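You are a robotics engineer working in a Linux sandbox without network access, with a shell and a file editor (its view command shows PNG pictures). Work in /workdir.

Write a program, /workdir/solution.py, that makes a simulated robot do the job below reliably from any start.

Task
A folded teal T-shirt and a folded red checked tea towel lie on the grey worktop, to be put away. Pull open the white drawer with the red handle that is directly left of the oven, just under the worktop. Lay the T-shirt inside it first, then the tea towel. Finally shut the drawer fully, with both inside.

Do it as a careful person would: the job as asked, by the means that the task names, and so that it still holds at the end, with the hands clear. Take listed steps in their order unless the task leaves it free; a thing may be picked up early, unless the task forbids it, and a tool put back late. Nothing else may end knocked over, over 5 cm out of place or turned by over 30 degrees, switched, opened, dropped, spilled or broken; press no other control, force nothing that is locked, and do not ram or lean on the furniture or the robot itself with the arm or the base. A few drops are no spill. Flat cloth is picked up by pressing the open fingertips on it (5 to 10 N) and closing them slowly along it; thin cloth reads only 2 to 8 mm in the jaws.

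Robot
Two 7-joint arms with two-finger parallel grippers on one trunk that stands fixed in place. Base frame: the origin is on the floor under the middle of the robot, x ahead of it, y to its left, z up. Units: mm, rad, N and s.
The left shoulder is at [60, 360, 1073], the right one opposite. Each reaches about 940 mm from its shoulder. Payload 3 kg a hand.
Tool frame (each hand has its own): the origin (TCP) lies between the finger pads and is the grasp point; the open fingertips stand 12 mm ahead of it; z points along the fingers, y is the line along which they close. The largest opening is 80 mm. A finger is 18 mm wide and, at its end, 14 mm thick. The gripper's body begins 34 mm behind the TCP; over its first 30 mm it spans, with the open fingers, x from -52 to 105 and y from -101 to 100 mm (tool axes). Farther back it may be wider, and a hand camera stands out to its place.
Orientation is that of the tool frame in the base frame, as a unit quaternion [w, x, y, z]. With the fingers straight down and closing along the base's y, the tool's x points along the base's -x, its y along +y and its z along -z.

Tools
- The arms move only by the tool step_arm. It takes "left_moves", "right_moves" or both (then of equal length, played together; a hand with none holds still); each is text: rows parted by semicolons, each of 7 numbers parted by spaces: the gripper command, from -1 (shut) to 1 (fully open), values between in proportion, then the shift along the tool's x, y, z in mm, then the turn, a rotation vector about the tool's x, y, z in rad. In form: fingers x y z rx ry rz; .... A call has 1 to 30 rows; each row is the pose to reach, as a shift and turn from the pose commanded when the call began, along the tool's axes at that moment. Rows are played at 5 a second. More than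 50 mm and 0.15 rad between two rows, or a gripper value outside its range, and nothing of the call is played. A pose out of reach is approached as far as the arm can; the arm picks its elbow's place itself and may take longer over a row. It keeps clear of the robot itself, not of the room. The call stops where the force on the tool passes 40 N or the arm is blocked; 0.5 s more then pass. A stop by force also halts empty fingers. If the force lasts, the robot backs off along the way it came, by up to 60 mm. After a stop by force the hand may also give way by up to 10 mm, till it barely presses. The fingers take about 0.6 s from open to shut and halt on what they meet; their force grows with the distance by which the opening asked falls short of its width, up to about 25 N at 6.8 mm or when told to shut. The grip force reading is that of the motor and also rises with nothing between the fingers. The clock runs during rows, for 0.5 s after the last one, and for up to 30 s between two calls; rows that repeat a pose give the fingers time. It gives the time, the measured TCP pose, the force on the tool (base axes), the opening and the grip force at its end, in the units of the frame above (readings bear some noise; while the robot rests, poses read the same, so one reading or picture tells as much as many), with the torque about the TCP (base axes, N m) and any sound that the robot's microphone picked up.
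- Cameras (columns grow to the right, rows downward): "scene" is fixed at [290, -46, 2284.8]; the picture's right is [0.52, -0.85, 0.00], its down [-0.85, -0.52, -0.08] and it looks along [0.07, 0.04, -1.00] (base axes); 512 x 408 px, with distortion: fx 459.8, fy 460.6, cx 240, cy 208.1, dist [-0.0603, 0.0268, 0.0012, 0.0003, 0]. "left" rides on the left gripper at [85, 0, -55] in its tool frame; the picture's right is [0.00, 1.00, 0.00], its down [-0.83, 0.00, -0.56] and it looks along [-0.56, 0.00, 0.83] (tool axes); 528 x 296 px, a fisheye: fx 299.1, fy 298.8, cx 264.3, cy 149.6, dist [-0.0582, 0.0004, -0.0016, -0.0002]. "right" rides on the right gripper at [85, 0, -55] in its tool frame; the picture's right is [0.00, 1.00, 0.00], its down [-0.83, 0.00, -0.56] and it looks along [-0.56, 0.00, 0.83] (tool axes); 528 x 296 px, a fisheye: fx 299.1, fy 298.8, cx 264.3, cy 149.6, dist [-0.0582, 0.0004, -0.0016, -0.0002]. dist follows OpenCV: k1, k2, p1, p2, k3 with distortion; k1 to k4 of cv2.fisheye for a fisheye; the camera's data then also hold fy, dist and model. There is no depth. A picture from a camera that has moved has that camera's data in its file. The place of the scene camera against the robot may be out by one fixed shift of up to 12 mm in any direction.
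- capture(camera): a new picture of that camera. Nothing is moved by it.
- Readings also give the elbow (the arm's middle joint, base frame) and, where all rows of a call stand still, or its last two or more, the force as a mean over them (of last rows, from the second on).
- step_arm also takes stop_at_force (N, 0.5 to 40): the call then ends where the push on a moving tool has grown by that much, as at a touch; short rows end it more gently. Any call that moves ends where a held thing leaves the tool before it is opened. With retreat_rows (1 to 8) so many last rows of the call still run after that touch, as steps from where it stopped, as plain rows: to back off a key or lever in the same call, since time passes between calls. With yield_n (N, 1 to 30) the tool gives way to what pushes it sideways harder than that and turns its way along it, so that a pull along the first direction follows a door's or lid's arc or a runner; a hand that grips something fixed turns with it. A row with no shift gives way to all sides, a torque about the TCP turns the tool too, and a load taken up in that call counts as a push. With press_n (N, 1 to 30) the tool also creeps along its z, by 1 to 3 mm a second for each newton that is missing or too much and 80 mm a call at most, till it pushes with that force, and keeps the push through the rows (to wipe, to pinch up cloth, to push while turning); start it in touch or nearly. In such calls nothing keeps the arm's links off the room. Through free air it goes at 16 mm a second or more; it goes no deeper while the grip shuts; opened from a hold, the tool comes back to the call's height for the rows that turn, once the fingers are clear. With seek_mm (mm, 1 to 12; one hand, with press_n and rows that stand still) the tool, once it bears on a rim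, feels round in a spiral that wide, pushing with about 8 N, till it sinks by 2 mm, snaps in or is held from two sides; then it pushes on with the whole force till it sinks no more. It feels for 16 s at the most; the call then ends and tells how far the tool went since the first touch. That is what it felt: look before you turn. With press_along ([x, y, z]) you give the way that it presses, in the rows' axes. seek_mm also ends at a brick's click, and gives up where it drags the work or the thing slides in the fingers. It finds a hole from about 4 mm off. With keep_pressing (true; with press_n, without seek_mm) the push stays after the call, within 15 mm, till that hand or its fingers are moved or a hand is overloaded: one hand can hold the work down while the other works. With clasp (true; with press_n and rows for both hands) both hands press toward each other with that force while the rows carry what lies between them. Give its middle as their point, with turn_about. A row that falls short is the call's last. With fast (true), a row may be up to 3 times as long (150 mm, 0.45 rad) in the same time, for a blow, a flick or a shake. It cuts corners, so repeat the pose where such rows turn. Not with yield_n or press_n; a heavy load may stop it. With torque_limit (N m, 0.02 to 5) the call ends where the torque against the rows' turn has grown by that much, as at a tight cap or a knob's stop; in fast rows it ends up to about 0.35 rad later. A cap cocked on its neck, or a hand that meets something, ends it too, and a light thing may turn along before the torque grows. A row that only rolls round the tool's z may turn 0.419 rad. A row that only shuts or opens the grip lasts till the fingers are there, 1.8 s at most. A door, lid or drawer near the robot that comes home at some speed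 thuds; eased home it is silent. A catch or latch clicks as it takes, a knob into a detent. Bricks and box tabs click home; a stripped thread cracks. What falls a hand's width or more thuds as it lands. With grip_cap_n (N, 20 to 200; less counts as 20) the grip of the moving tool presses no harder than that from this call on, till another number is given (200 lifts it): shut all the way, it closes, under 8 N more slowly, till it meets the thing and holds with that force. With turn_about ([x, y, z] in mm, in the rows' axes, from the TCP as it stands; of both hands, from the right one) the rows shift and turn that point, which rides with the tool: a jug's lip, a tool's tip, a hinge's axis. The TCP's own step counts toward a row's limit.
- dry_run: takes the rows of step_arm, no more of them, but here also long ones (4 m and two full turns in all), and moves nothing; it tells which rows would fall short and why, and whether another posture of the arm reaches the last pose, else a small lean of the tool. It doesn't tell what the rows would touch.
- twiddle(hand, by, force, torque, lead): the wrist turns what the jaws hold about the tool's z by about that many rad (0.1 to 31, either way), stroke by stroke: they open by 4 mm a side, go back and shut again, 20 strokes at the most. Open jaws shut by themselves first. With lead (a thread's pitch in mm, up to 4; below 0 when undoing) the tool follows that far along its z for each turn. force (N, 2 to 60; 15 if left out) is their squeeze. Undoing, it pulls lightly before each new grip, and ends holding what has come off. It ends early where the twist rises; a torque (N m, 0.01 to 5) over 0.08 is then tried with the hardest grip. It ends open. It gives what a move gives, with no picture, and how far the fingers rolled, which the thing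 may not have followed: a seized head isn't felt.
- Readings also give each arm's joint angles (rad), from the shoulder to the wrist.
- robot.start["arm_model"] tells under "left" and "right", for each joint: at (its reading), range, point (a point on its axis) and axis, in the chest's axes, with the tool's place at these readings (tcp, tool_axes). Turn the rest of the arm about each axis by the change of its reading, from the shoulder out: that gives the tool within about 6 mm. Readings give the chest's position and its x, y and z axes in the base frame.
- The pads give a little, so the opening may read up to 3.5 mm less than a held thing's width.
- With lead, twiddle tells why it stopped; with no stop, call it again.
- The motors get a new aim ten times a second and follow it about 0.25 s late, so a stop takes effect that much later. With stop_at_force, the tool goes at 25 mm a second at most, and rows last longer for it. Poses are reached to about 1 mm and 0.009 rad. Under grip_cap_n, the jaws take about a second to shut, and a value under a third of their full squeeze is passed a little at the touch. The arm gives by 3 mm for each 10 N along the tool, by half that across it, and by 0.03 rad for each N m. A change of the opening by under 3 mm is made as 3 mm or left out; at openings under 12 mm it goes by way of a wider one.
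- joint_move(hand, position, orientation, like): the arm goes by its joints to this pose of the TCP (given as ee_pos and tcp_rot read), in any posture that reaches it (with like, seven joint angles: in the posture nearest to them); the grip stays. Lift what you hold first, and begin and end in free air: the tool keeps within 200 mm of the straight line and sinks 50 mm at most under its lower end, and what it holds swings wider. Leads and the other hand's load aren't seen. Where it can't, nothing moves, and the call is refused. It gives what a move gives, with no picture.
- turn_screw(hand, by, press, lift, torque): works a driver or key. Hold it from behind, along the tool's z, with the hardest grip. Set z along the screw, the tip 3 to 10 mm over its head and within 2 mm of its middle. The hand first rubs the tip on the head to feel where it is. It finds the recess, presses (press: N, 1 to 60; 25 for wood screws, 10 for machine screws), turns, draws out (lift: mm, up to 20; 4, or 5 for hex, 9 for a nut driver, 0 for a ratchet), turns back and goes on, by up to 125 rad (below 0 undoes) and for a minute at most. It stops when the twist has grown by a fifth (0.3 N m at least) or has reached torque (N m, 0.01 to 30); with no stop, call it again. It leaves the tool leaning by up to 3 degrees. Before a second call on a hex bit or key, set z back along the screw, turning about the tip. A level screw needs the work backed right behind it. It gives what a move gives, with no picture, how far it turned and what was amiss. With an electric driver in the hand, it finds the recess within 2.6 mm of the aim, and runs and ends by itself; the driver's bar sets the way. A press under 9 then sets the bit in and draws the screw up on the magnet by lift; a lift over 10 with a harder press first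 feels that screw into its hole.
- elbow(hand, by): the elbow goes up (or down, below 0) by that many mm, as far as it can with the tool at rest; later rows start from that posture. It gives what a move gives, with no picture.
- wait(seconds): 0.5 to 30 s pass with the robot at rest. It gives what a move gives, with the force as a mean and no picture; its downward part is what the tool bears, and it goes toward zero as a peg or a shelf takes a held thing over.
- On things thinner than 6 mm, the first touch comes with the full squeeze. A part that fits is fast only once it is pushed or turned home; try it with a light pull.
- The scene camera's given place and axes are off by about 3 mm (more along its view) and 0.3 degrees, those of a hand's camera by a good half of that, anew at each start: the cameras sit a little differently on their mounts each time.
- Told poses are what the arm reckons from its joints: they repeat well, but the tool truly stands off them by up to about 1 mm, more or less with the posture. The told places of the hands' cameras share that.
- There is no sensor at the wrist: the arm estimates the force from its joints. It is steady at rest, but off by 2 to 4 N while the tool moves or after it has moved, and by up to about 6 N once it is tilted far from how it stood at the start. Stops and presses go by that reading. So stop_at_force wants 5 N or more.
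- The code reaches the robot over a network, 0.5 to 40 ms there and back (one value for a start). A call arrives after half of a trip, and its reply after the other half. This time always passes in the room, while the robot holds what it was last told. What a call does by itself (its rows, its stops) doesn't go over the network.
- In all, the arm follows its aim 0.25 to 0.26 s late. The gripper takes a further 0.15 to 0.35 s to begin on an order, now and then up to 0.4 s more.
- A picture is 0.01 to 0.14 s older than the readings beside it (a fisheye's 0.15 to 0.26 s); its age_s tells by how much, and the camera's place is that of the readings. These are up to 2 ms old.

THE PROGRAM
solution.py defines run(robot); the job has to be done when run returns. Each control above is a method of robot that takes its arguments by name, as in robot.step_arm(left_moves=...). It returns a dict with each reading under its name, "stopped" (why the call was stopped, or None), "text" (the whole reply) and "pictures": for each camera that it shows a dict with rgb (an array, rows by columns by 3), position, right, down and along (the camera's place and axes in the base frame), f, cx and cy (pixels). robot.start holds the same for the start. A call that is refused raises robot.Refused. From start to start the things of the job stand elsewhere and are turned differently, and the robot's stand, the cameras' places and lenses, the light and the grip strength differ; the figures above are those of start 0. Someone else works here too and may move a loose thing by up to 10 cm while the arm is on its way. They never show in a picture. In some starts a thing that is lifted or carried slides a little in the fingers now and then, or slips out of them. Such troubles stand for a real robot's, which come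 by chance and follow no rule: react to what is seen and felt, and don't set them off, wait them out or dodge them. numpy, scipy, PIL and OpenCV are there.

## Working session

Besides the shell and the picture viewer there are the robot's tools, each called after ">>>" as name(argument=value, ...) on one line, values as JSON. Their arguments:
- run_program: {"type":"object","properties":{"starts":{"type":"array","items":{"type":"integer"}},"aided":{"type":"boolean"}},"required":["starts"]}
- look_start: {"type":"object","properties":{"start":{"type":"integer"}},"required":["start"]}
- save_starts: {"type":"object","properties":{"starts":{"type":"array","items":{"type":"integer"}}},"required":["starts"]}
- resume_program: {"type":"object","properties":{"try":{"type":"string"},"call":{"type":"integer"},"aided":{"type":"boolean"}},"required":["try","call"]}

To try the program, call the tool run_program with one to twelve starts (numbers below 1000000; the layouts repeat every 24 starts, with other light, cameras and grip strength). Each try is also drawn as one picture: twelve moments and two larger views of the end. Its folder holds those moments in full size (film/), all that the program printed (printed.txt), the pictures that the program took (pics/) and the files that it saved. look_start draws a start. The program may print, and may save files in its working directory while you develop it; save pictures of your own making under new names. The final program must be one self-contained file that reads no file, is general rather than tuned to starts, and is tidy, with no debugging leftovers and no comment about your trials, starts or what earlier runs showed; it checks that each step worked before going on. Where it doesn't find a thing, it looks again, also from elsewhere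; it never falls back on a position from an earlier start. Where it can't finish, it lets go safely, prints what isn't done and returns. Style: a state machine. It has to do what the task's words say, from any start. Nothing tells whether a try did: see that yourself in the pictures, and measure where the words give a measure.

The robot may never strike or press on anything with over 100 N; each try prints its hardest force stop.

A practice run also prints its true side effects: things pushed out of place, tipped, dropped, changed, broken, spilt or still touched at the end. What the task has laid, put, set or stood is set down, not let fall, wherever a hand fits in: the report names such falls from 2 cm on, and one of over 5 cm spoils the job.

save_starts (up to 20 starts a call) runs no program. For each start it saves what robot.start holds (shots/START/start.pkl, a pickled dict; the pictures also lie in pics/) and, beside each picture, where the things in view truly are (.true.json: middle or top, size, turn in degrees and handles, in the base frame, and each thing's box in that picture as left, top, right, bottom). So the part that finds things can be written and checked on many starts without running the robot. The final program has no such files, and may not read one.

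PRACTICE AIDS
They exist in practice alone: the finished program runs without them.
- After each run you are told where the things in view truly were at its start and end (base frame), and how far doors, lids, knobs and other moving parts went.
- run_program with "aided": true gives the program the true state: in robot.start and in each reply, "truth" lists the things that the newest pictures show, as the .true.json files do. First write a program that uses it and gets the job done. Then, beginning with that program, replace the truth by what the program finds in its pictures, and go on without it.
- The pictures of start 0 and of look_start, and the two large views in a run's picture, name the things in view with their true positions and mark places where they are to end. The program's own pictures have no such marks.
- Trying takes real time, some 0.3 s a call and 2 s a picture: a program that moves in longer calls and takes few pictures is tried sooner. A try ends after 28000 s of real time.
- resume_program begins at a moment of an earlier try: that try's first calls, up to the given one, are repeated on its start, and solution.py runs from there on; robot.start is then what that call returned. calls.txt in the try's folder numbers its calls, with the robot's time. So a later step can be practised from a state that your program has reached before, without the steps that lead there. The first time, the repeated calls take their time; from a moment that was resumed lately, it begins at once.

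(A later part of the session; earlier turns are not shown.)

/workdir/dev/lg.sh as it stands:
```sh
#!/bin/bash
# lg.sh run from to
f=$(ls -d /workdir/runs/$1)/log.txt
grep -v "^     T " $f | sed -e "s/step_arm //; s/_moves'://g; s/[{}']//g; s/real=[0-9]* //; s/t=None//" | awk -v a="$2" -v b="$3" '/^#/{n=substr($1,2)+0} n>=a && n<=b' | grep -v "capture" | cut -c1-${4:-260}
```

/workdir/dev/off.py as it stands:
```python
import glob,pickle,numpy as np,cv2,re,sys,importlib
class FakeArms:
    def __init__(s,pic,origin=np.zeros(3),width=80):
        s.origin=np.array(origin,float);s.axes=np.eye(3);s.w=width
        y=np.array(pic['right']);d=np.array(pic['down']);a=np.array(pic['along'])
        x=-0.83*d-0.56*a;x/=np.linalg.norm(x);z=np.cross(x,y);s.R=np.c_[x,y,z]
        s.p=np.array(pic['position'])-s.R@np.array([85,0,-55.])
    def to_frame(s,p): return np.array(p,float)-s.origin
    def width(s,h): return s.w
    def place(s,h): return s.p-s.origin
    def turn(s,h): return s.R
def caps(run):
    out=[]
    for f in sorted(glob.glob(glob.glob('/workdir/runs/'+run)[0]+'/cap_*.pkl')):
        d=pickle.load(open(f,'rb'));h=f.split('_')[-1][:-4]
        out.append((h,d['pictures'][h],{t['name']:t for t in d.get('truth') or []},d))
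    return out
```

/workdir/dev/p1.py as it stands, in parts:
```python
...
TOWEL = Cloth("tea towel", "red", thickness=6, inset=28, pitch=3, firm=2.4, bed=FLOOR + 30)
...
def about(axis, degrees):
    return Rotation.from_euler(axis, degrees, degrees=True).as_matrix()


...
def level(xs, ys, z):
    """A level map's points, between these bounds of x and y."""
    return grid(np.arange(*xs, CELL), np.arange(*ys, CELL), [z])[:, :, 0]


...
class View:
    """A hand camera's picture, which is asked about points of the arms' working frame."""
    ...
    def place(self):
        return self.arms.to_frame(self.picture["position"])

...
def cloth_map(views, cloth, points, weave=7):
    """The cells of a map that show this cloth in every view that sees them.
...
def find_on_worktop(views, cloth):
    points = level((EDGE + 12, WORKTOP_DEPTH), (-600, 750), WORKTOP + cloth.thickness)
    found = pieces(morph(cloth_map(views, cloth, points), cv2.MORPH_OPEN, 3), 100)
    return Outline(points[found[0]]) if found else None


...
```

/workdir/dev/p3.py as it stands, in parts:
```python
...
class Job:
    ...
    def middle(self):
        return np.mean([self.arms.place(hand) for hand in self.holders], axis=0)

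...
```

```bash
cd /workdir; dev/lg.sh 010_start19 9 30 330; echo ...; dev/lg.sh 010_start13 24 62 300
```

```text
#9 left 8 t=14.4  ~left joints allow a turn about the tools z of: [4.712, -1.047]
     l p=[ 528 -129  806] F=[0 0 0] w=43.1 g=0.0 q=[ 0.81  0.83  0.23  1.87 -2.1   1.29  1.09]
#10 left 4, yield_n: 8 t=16.1  ~left joints allow a turn about the tools z of: [4.712, -1.047]
     l p=[ 529 -129  807] F=[1 0 3] w=10.2 g=26.3 q=[ 0.81  0.83  0.23  1.87 -2.1   1.29  1.09]
==== pull
#11 left 4 t=17.4  ~left joints allow a turn about the tools z of: [4.887, -1.396]
     l p=[ 511 -129  807] F=[ 4 -2  1] w=10.2 g=25.9 q=[ 0.83  0.82  0.24  1.91 -2.09  1.32  1.11]
#12 left 5 t=19.0  ~left joints allow a turn about the tools z of: [4.887, -0.873]
     l p=[ 419 -129  807] F=[ 2 -1  2] w=10.2 g=26.1 q=[ 0.92  0.76  0.31  2.05 -1.97  1.45  1.16]
#13 left 3 t=20.1  ~left joints allow a turn about the tools z of: [4.712, -1.047]
     l p=[ 363 -129  804] F=[ 3 -2  1] w=9.9 g=26.2 q=[ 0.83  0.65  0.43  2.14 -1.8   1.21  1.07]
#14 left 3 t=21.7  STOP stopped in row 3 (left hand): the held thing left the tool; the commanded pose is now the measured one ~left joints allow a turn about the tools z of: [4.538, -1.047] ~stopped in row 3 (left hand): the held thing left the tool; the commanded pose is now the measured one
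     l p=[ 308 -129  801] F=[ 2  0 -3] w=0.0 g=18.5 q=[ 0.74  0.57  0.53  2.2  -1.61  0.98  0.95]
#15 left 1 t=22.8  ~left joints allow a turn about the tools z of: [4.538, -1.047]
     l p=[ 307 -129  800] F=[-4 -1 -4] w=43.7 g=0.0 q=[ 0.73  0.57  0.53  2.2  -1.61  0.97  0.95]
#16 left 6 t=24.6  ~left joints allow a turn about the tools z of: [4.538, -1.222]
     l p=[ 228 -129  886] F=[ 0  0 -2] w=44.3 g=0.0 q=[ 0.77  0.33  0.68  2.32 -1.33  1.03  0.87]
#17 left 3 t=25.7  ~left joints allow a turn about the tools z of: [4.189, -1.396]
     l p=[ 227 -129  979] F=[0 1 0] w=44.3 g=0.1 q=[ 0.7   0.07  0.74  2.34 -1.07  0.98  0.6 ]
==== take_handle
#18 right 1 t=26.4  ~right joints allow a turn about the tools z of: [2.793, -4.363]
     r p=[ 430 -401 1100] F=[ 1 -3  1] w=80.0 g=0.1 q=[-0.33 -0.84  0.22  2.85  0.35  0.7  -0.37]
#19 left 1 t=27.1  ~left joints allow a turn about the tools z of: [4.189, -1.396]
     l p=[ 227 -129  978] F=[ 0 -1  0] w=44.3 g=0.0 q=[ 0.7   0.07  0.74  2.34 -1.07  0.98  0.6 ]
#20 left 3 t=28.3  ~left joints allow a turn about the tools z of: [4.538, -1.222]
     l p=[ 227 -130  885] F=[-2  0  0] w=44.3 g=0.2 q=[ 0.76  0.33  0.68  2.31 -1.33  1.03  0.87]
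#22 left 8 t=30.4  ~left joints allow a turn about the tools z of: [4.538, -1.047]
     l p=[ 308 -129  805] F=[-4 -1  0] w=44.3 g=0.0 q=[ 0.74  0.56  0.52  2.2  -1.6   0.97  0.95]
#23 left 4, yield_n: 8 t=32.2  ~left joints allow a turn about the tools z of: [4.538, -1.047]
     l p=[ 311 -129  806] F=[2 1 4] w=10.2 g=26.2 q=[ 0.74  0.56  0.52  2.2  -1.6   0.97  0.94]
==== pull
#24 left 5 t=33.7  ~left joints allow a turn about the tools z of: [4.538, -1.047]
     l p=[ 288 -128  806] F=[ 4 -2  4] w=10.2 g=26.4 q=[ 0.76  0.55  0.54  2.22 -1.57  0.99  0.96]
#25 left 4 t=35.0  ~left joints allow a turn about the tools z of: [4.538, -1.047]
     l p=[ 217 -129  806] F=[ 4 -1  3] w=10.2 g=26.1 q=[ 0.85  0.55  0.61  2.26 -1.49  1.07  1.03]
#26 left 3 t=36.2  ~left joints allow a turn about the tools z of: [4.712, -0.873]
     l p=[ 161 -129  807] F=[5 0 4] w=10.2 g=26.3 q=[ 0.92  0.56  0.65  2.26 -1.42  1.13  1.08]
#27 left 1 t=37.9  ~left joints allow a turn about the tools z of: [4.712, -0.873]
     l p=[ 159 -128  806] F=[-3  1 -1] w=43.7 g=0.2 q=[ 0.92  0.56  0.65  2.26 -1.42  1.13  1.08]
#28 left 3 t=39.0  ~left joints allow a turn about the tools z of: [4.712, -1.047]
     l p=[ 127 -129  837] F=[ 2  0 -2] w=44.3 g=0.1 q=[ 0.94  0.48  0.72  2.28 -1.31  1.17  1.05]
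#29 left 4 t=40.4  ~left joints allow a turn about the tools z of: [0.698, -1.222]
     l p=[ 157 -128  979] F=[ 0 -2 -1] w=44.3 g=0.0 q=[ 0.78  0.06  0.82  2.34 -0.99  1.07  0.67]
==== find
#30 left 3 t=41.5  ~left joints allow a turn about the tools z of: [1.222, -0.698]
     l p=[ 157 -128 1060] F=[-1 -1 -2] w=44.3 g=0.0 q=[ 0.79 -0.14  0.8   2.31 -0.78  1.1   0.44]
...
==== pinch
#25 dry_run left 2  every row is in reach
#26 dry_run right 2  right hand would fall short: row 2 (row 2: the arm is stretched; short by 10.0 mm and 0.035 rad; no clear posture reaches the last pose from here; it does with the tool turned by [0.384, -0.349, -0.05
#27 dry_run left 2  every row is in reach
#28 dry_run right 2  every row is in reach
#29 left 4, right 4 t=35.6  ~left joints allow a turn about the tools z of: [1.222, -4.538] ~right joints allow a turn about the tools z of: [2.443, -3.142]
     l p=[698 366 991] F=[-1  0 -1] w=79.9 g=0.0 q=[ 0.36  0.29 -0.46  2.02  0.89  0.76 -2.36]
     r p=[697 194 992] F=[-2  0 -2] w=79.9 g=0.0 q=[ 0.    1.39  1.45  1.16 -1.5   1.02 -0.45]
#32 left 6, right 6 t=37.4  ~left joints allow a turn about the tools z of: [1.396, -4.363] ~right joints allow a turn about the tools z of: [2.618, -2.967]
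     l p=[707 365 920] F=[-2  1  0] w=79.9 g=0.0 q=[ 0.33  0.5  -0.47  1.86  0.87  0.93 -2.26]
     r p=[707 196 921] F=[-2  1 -1] w=79.9 g=0.0 q=[ 0.13  1.51  1.46  0.89 -1.33  1.09 -0.61]
#33 left 7, right 7, press_n: 8 t=39.4  ~left joints allow a turn about the tools z of: [1.396, -4.363] ~right joints allow a turn about the tools z of: [2.618, -2.967]
     l p=[709 361 912] F=[-3  2  9] w=79.9 g=0.1 q=[ 0.33  0.52 -0.46  1.85  0.87  0.93 -2.26]
     r p=[709 200 912] F=[-3 -3  7] w=79.9 g=0.0 q=[ 0.17  1.53  1.45  0.83 -1.32  1.09 -0.65]
#34 left 6, right 6, press_n: 8 t=42.4  STOP stopped in row 3 (right hand): the held thing left the tool; the commanded pose is now the measured one ~left joints allow a turn about the tools z of: [1.396, -4.363] ~right joints allow a turn about the tools z of: [2.618, -2.967] ~stopped in row 3 (rig
     l p=[710 359 912] F=[-2  0  5] w=30.0 g=3.3 q=[ 0.33  0.52 -0.46  1.86  0.88  0.9  -2.27]
     r p=[710 204 912] F=[-1  1  4] w=30.5 g=3.8 q=[ 0.18  1.52  1.44  0.82 -1.32  1.08 -0.64]
#35 left 6, right 6, press_n: 8 t=43.4  STOP stopped in row 1 (right hand): the held thing left the tool; the commanded pose is now the measured one ~left joints allow a turn about the tools z of: [1.396, -4.363] ~right joints allow a turn about the tools z of: [2.618, -2.967] ~stopped in row 1 (rig
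     l p=[710 358 913] F=[-2  1  3] w=23.2 g=2.7 q=[ 0.33  0.51 -0.46  1.86  0.88  0.89 -2.27]
     r p=[710 206 913] F=[-1  2  3] w=25.1 g=1.2 q=[ 0.19  1.52  1.44  0.81 -1.32  1.07 -0.64]
#36 left 6, right 6, press_n: 8 t=44.7  STOP stopped in row 2 (right hand): the held thing left the tool; the commanded pose is now the measured one ~left joints allow a turn about the tools z of: [1.396, -4.363] ~right joints allow a turn about the tools z of: [2.793, -2.967] ~stopped in row 2 (rig
     l p=[712 356 914] F=[-2  0  5] w=13.2 g=11.1 q=[ 0.33  0.51 -0.45  1.86  0.88  0.88 -2.27]
     r p=[712 208 914] F=[-1  2  4] w=14.3 g=7.9 q=[ 0.2   1.52  1.43  0.79 -1.31  1.06 -0.65]
#37 left 6, right 6, press_n: 8 t=47.7  ~left joints allow a turn about the tools z of: [1.396, -4.363] ~right joints allow a turn about the tools z of: [2.793, -2.967]
     l p=[714 355 913] F=[ 0 -1  9] w=8.9 g=42.2 q=[ 0.33  0.52 -0.45  1.86  0.88  0.88 -2.27]
     r p=[713 210 913] F=[ 0  4 10] w=8.6 g=38.4 q=[ 0.22  1.53  1.43  0.77 -1.31  1.06 -0.66]
==== lift
#38 left 12, right 12 t=50.6  ~left joints allow a turn about the tools z of: [1.571, -4.189] ~right joints allow a turn about the tools z of: [2.443, -2.967]
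     l p=[ 716  293 1290] F=[ 0  1 -2] w=7.8 g=42.2 q=[ 0.46 -0.09 -0.35  1.96  0.63  0.43 -2.11]
     r p=[ 716  155 1287] F=[ 1  0 -2] w=7.8 g=35.1 q=[-0.02  0.96  1.45  1.1  -1.6   1.02 -0.51]
==== carry
#39 left 11, right 11 t=53.5  ~left joints allow a turn about the tools z of: [2.618, -3.84] ~right joints allow a turn about the tools z of: [2.793, -3.142]
     l p=[ 572   88 1294] F=[-1  0 -1] w=7.8 g=42.2 q=[ 0.5  -0.28 -0.01  2.06 -0.04  0.71 -1.15]
     r p=[ 572  -49 1295] F=[-2  1  0] w=7.8 g=34.9 q=[-0.97  0.88  2.07  1.9  -1.21  1.23 -0.43]
==== lay
#40 left 25, right 25 t=59.1  ~left joints allow a turn about the tools z of: [2.443, -3.142] ~right joints allow a turn about the tools z of: [2.967, -3.665]
     l p=[328  89 842] F=[ 1 -2  1] w=7.8 g=42.3 q=[ 0.64  0.05  0.13  2.72  0.37  0.48 -1.13]
     r p=[325 -47 843] F=[-1  0 -1] w=7.8 g=34.6 q=[-0.77  1.09  1.4   2.54 -1.21  1.    0.03]
#41 left 1, right 1 t=60.4  ~left joints allow a turn about the tools z of: [2.443, -3.142] ~right joints allow a turn about the tools z of: [2.967, -3.665]
     l p=[328  89 842] F=[ 2 -1  0] w=52.4 g=0.2 q=[ 0.64  0.05  0.13  2.72  0.37  0.47 -1.13]
     r p=[326 -48 843] F=[ 2  0 -2] w=51.8 g=0.0 q=[-0.78  1.09  1.4   2.54 -1.22  1.    0.02]
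#42 left 3, right 3 t=61.5  ~left joints allow a turn about the tools z of: [3.491, -3.665] ~right joints allow a turn about the tools z of: [2.793, -3.665]
     l p=[348  89 952] F=[-1  0 -1] w=52.4 g=0.2 q=[ 0.68 -0.26  0.04  2.7   0.23  0.72 -1.03]
     r p=[346 -47 953] F=[-1 -2  1] w=52.4 g=0.0 q=[-0.94  1.08  1.74  2.54 -1.05  1.16 -0.02]
==== inspect
#43 left 6, right 6 t=64.0  ~left joints allow a turn about the tools z of: [2.443, -3.316] ~right joints allow a turn about the tools z of: [3.142, -3.316]
     l p=[ 524  210 1079] F=[ 0  0 -2] w=79.9 g=0.0 q=[ 0.46 -0.14 -0.16  2.19  0.01  1.17 -1.27]
     r p=[ 522 -170 1081] F=[0 0 0] w=79.9 g=0.1 q=[-1.08  1.04  1.86  2.08 -0.89  1.58 -0.5 ]
==== find
#46 left 4, right 4 t=66.3  ~left joints allow a turn about the tools z of: [2.269, -3.316] ~right joints allow a turn about the tools z of: [2.793, -3.142]
     l p=[ 644  258 1105] F=[0 1 1] w=79.9 g=0.0 q=[ 0.39 -0.05 -0.21  2.14 -0.11  0.71 -1.32]
     r p=[ 643  -62 1105] F=[-2  0  0] w=79.9 g=0.0 q=[-0.7   0.92  1.64  1.79 -1.24  1.34 -0.42]
#49 left 4, right 4 t=68.5  ~left joints allow a turn about the tools z of: [2.618, -2.967] ~right joints allow a turn about the tools z of: [3.142, -2.967]
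     l p=[ 643   91 1106] F=[0 0 0] w=79.9 g=0.1 q=[ 0.53  0.11 -0.07  1.94 -0.21  0.78 -0.99]
     r p=[ 642 -225 1105] F=[1 0 0] w=79.9 g=0.0 q=[-1.16  1.01  1.81  2.03 -1.25  1.3  -0.6 ]
==== pinch
#52 dry_run left 2  every row is in reach
#53 dry_run right 2  every row is in reach
#54 left 5, right 5 t=71.0  ~left joints allow a turn about the tools z of: [2.967, -3.665] ~right joints allow a turn about the tools z of: [3.665, -2.967]
     l p=[702  -8 988] F=[ 0 -1 -1] w=79.9 g=0.2 q=[ 0.41  0.51  0.1   1.7   0.2   0.58 -1.28]
     r p=[ 702 -155  988] F=[-1 -1  1] w=79.9 g=0.0 q=[-0.91  1.26  1.54  1.87 -1.31  1.04 -0.66]
==== find
#57 left 2, right 2 t=72.2  ~left joints allow a turn about the tools z of: [2.967, -3.491] ~right joints allow a turn about the tools z of: [3.491, -2.967]
     l p=[ 701   -8 1060] F=[-1  0  0] w=79.9 g=0.0 q=[ 0.41  0.42  0.1   1.64  0.18  0.72 -1.24]
     r p=[ 701 -155 1059] F=[1 0 0] w=79.9 g=0.1 q=[-0.91  1.21  1.65  1.81 -1.22  1.15 -0.69]
#58 left 7, right 7 t=74.9  ~left joints allow a turn about the tools z of: [2.269, -3.316] ~right joints allow a turn about the tools z of: [2.793, -3.142]
     l p=[ 646  257 1106] F=[-1  0  1] w=79.9 g=0.2 q=[ 0.25 -0.04 -0.07  2.14 -0.1   0.7  -1.32]
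     r p=[ 644  -63 1105] F=[0 3 2] w=79.9 g=0.0 q=[-0.7   0.92  1.64  1.8  -1.24  1.34 -0.42]
#61 left 4, right 4 t=77.2  ~left joints allow a turn about the tools z of: [2.618, -2.967] ~right joints allow a turn about the tools z of: [3.142, -2.967]
     l p=[ 643   94 1106] F=[-1 -2  1] w=79.9 g=0.0 q=[ 0.39  0.1   0.07  1.95 -0.22  0.79 -0.98]
     r p=[ 640 -226 1107] F=[-2  0 -1] w=79.9 g=0.1 q=[-1.16  1.01  1.82  2.03 -1.26  1.32 -0.6 ]
```

```bash
cd /workdir/dev; cat > t_still.py <<'E'
from off import *
exec(open('p1.py').read())
rows=[];top=[]
for s,H in ((13,(623,20,809)),(1,(573,70,809)),(18,(523,-80,809)),(19,(523,-130,809))):
    c=caps('010_start%d'%s)
    V=[View(p,FakeArms(p,H),h) for h,p,_,_ in c]
    lows=[i for i,v in enumerate(V) if 170<v.place[2]<240 and v.place[0]>0 and c[i][0]=='left']
    i=lows[1]
    o=find_on_worktop(V[i-2:i],TOWEL)
    us, vs = (o.u.min() - 32, o.u.min() + 100), (o.v.min() + 16, o.v.max() - 16)
    points = level(us, vs, o.middle[2]);shown = cloth_map(V[i:i+2], TOWEL, points @ about("z", o.yaw).T);depth = points[..., 0] - o.u.min()
    print(s,o.yaw,o.u.min(),o.length,o.width,shown[depth > 36].mean(),shown[depth < -12].mean())
    ins=[k for k,v in enumerate(V) if -140<v.place[0]<-60 and v.place[2]>280 and c[k][0]=='left'][0]
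    im=lambda k:np.ascontiguousarray(c[k][1]['rgb'][:,:,::-1])
    g=lambda a:(255*(a/255.)**0.7).astype('u1')
    rows.append(np.hstack([g(im(ins)),g(im(i)),cv2.cvtColor(cv2.resize((shown[::-1,::-1]*255).astype('u1'),(400,296),interpolation=0),8)]))
cv2.imwrite('t.png',np.vstack(rows))
E
python3 t_still.py
```

```text
13 0.0 64.0 340.0 232.0 0.8149659863945579 0.0
1 0.0 64.0 340.0 236.0 0.8386666666666667 0.0
18 0.0 60.0 336.0 232.0 0.7578231292517007 0.0
19 0.0 60.0 340.0 228.0 0.8472222222222222 0.0
```

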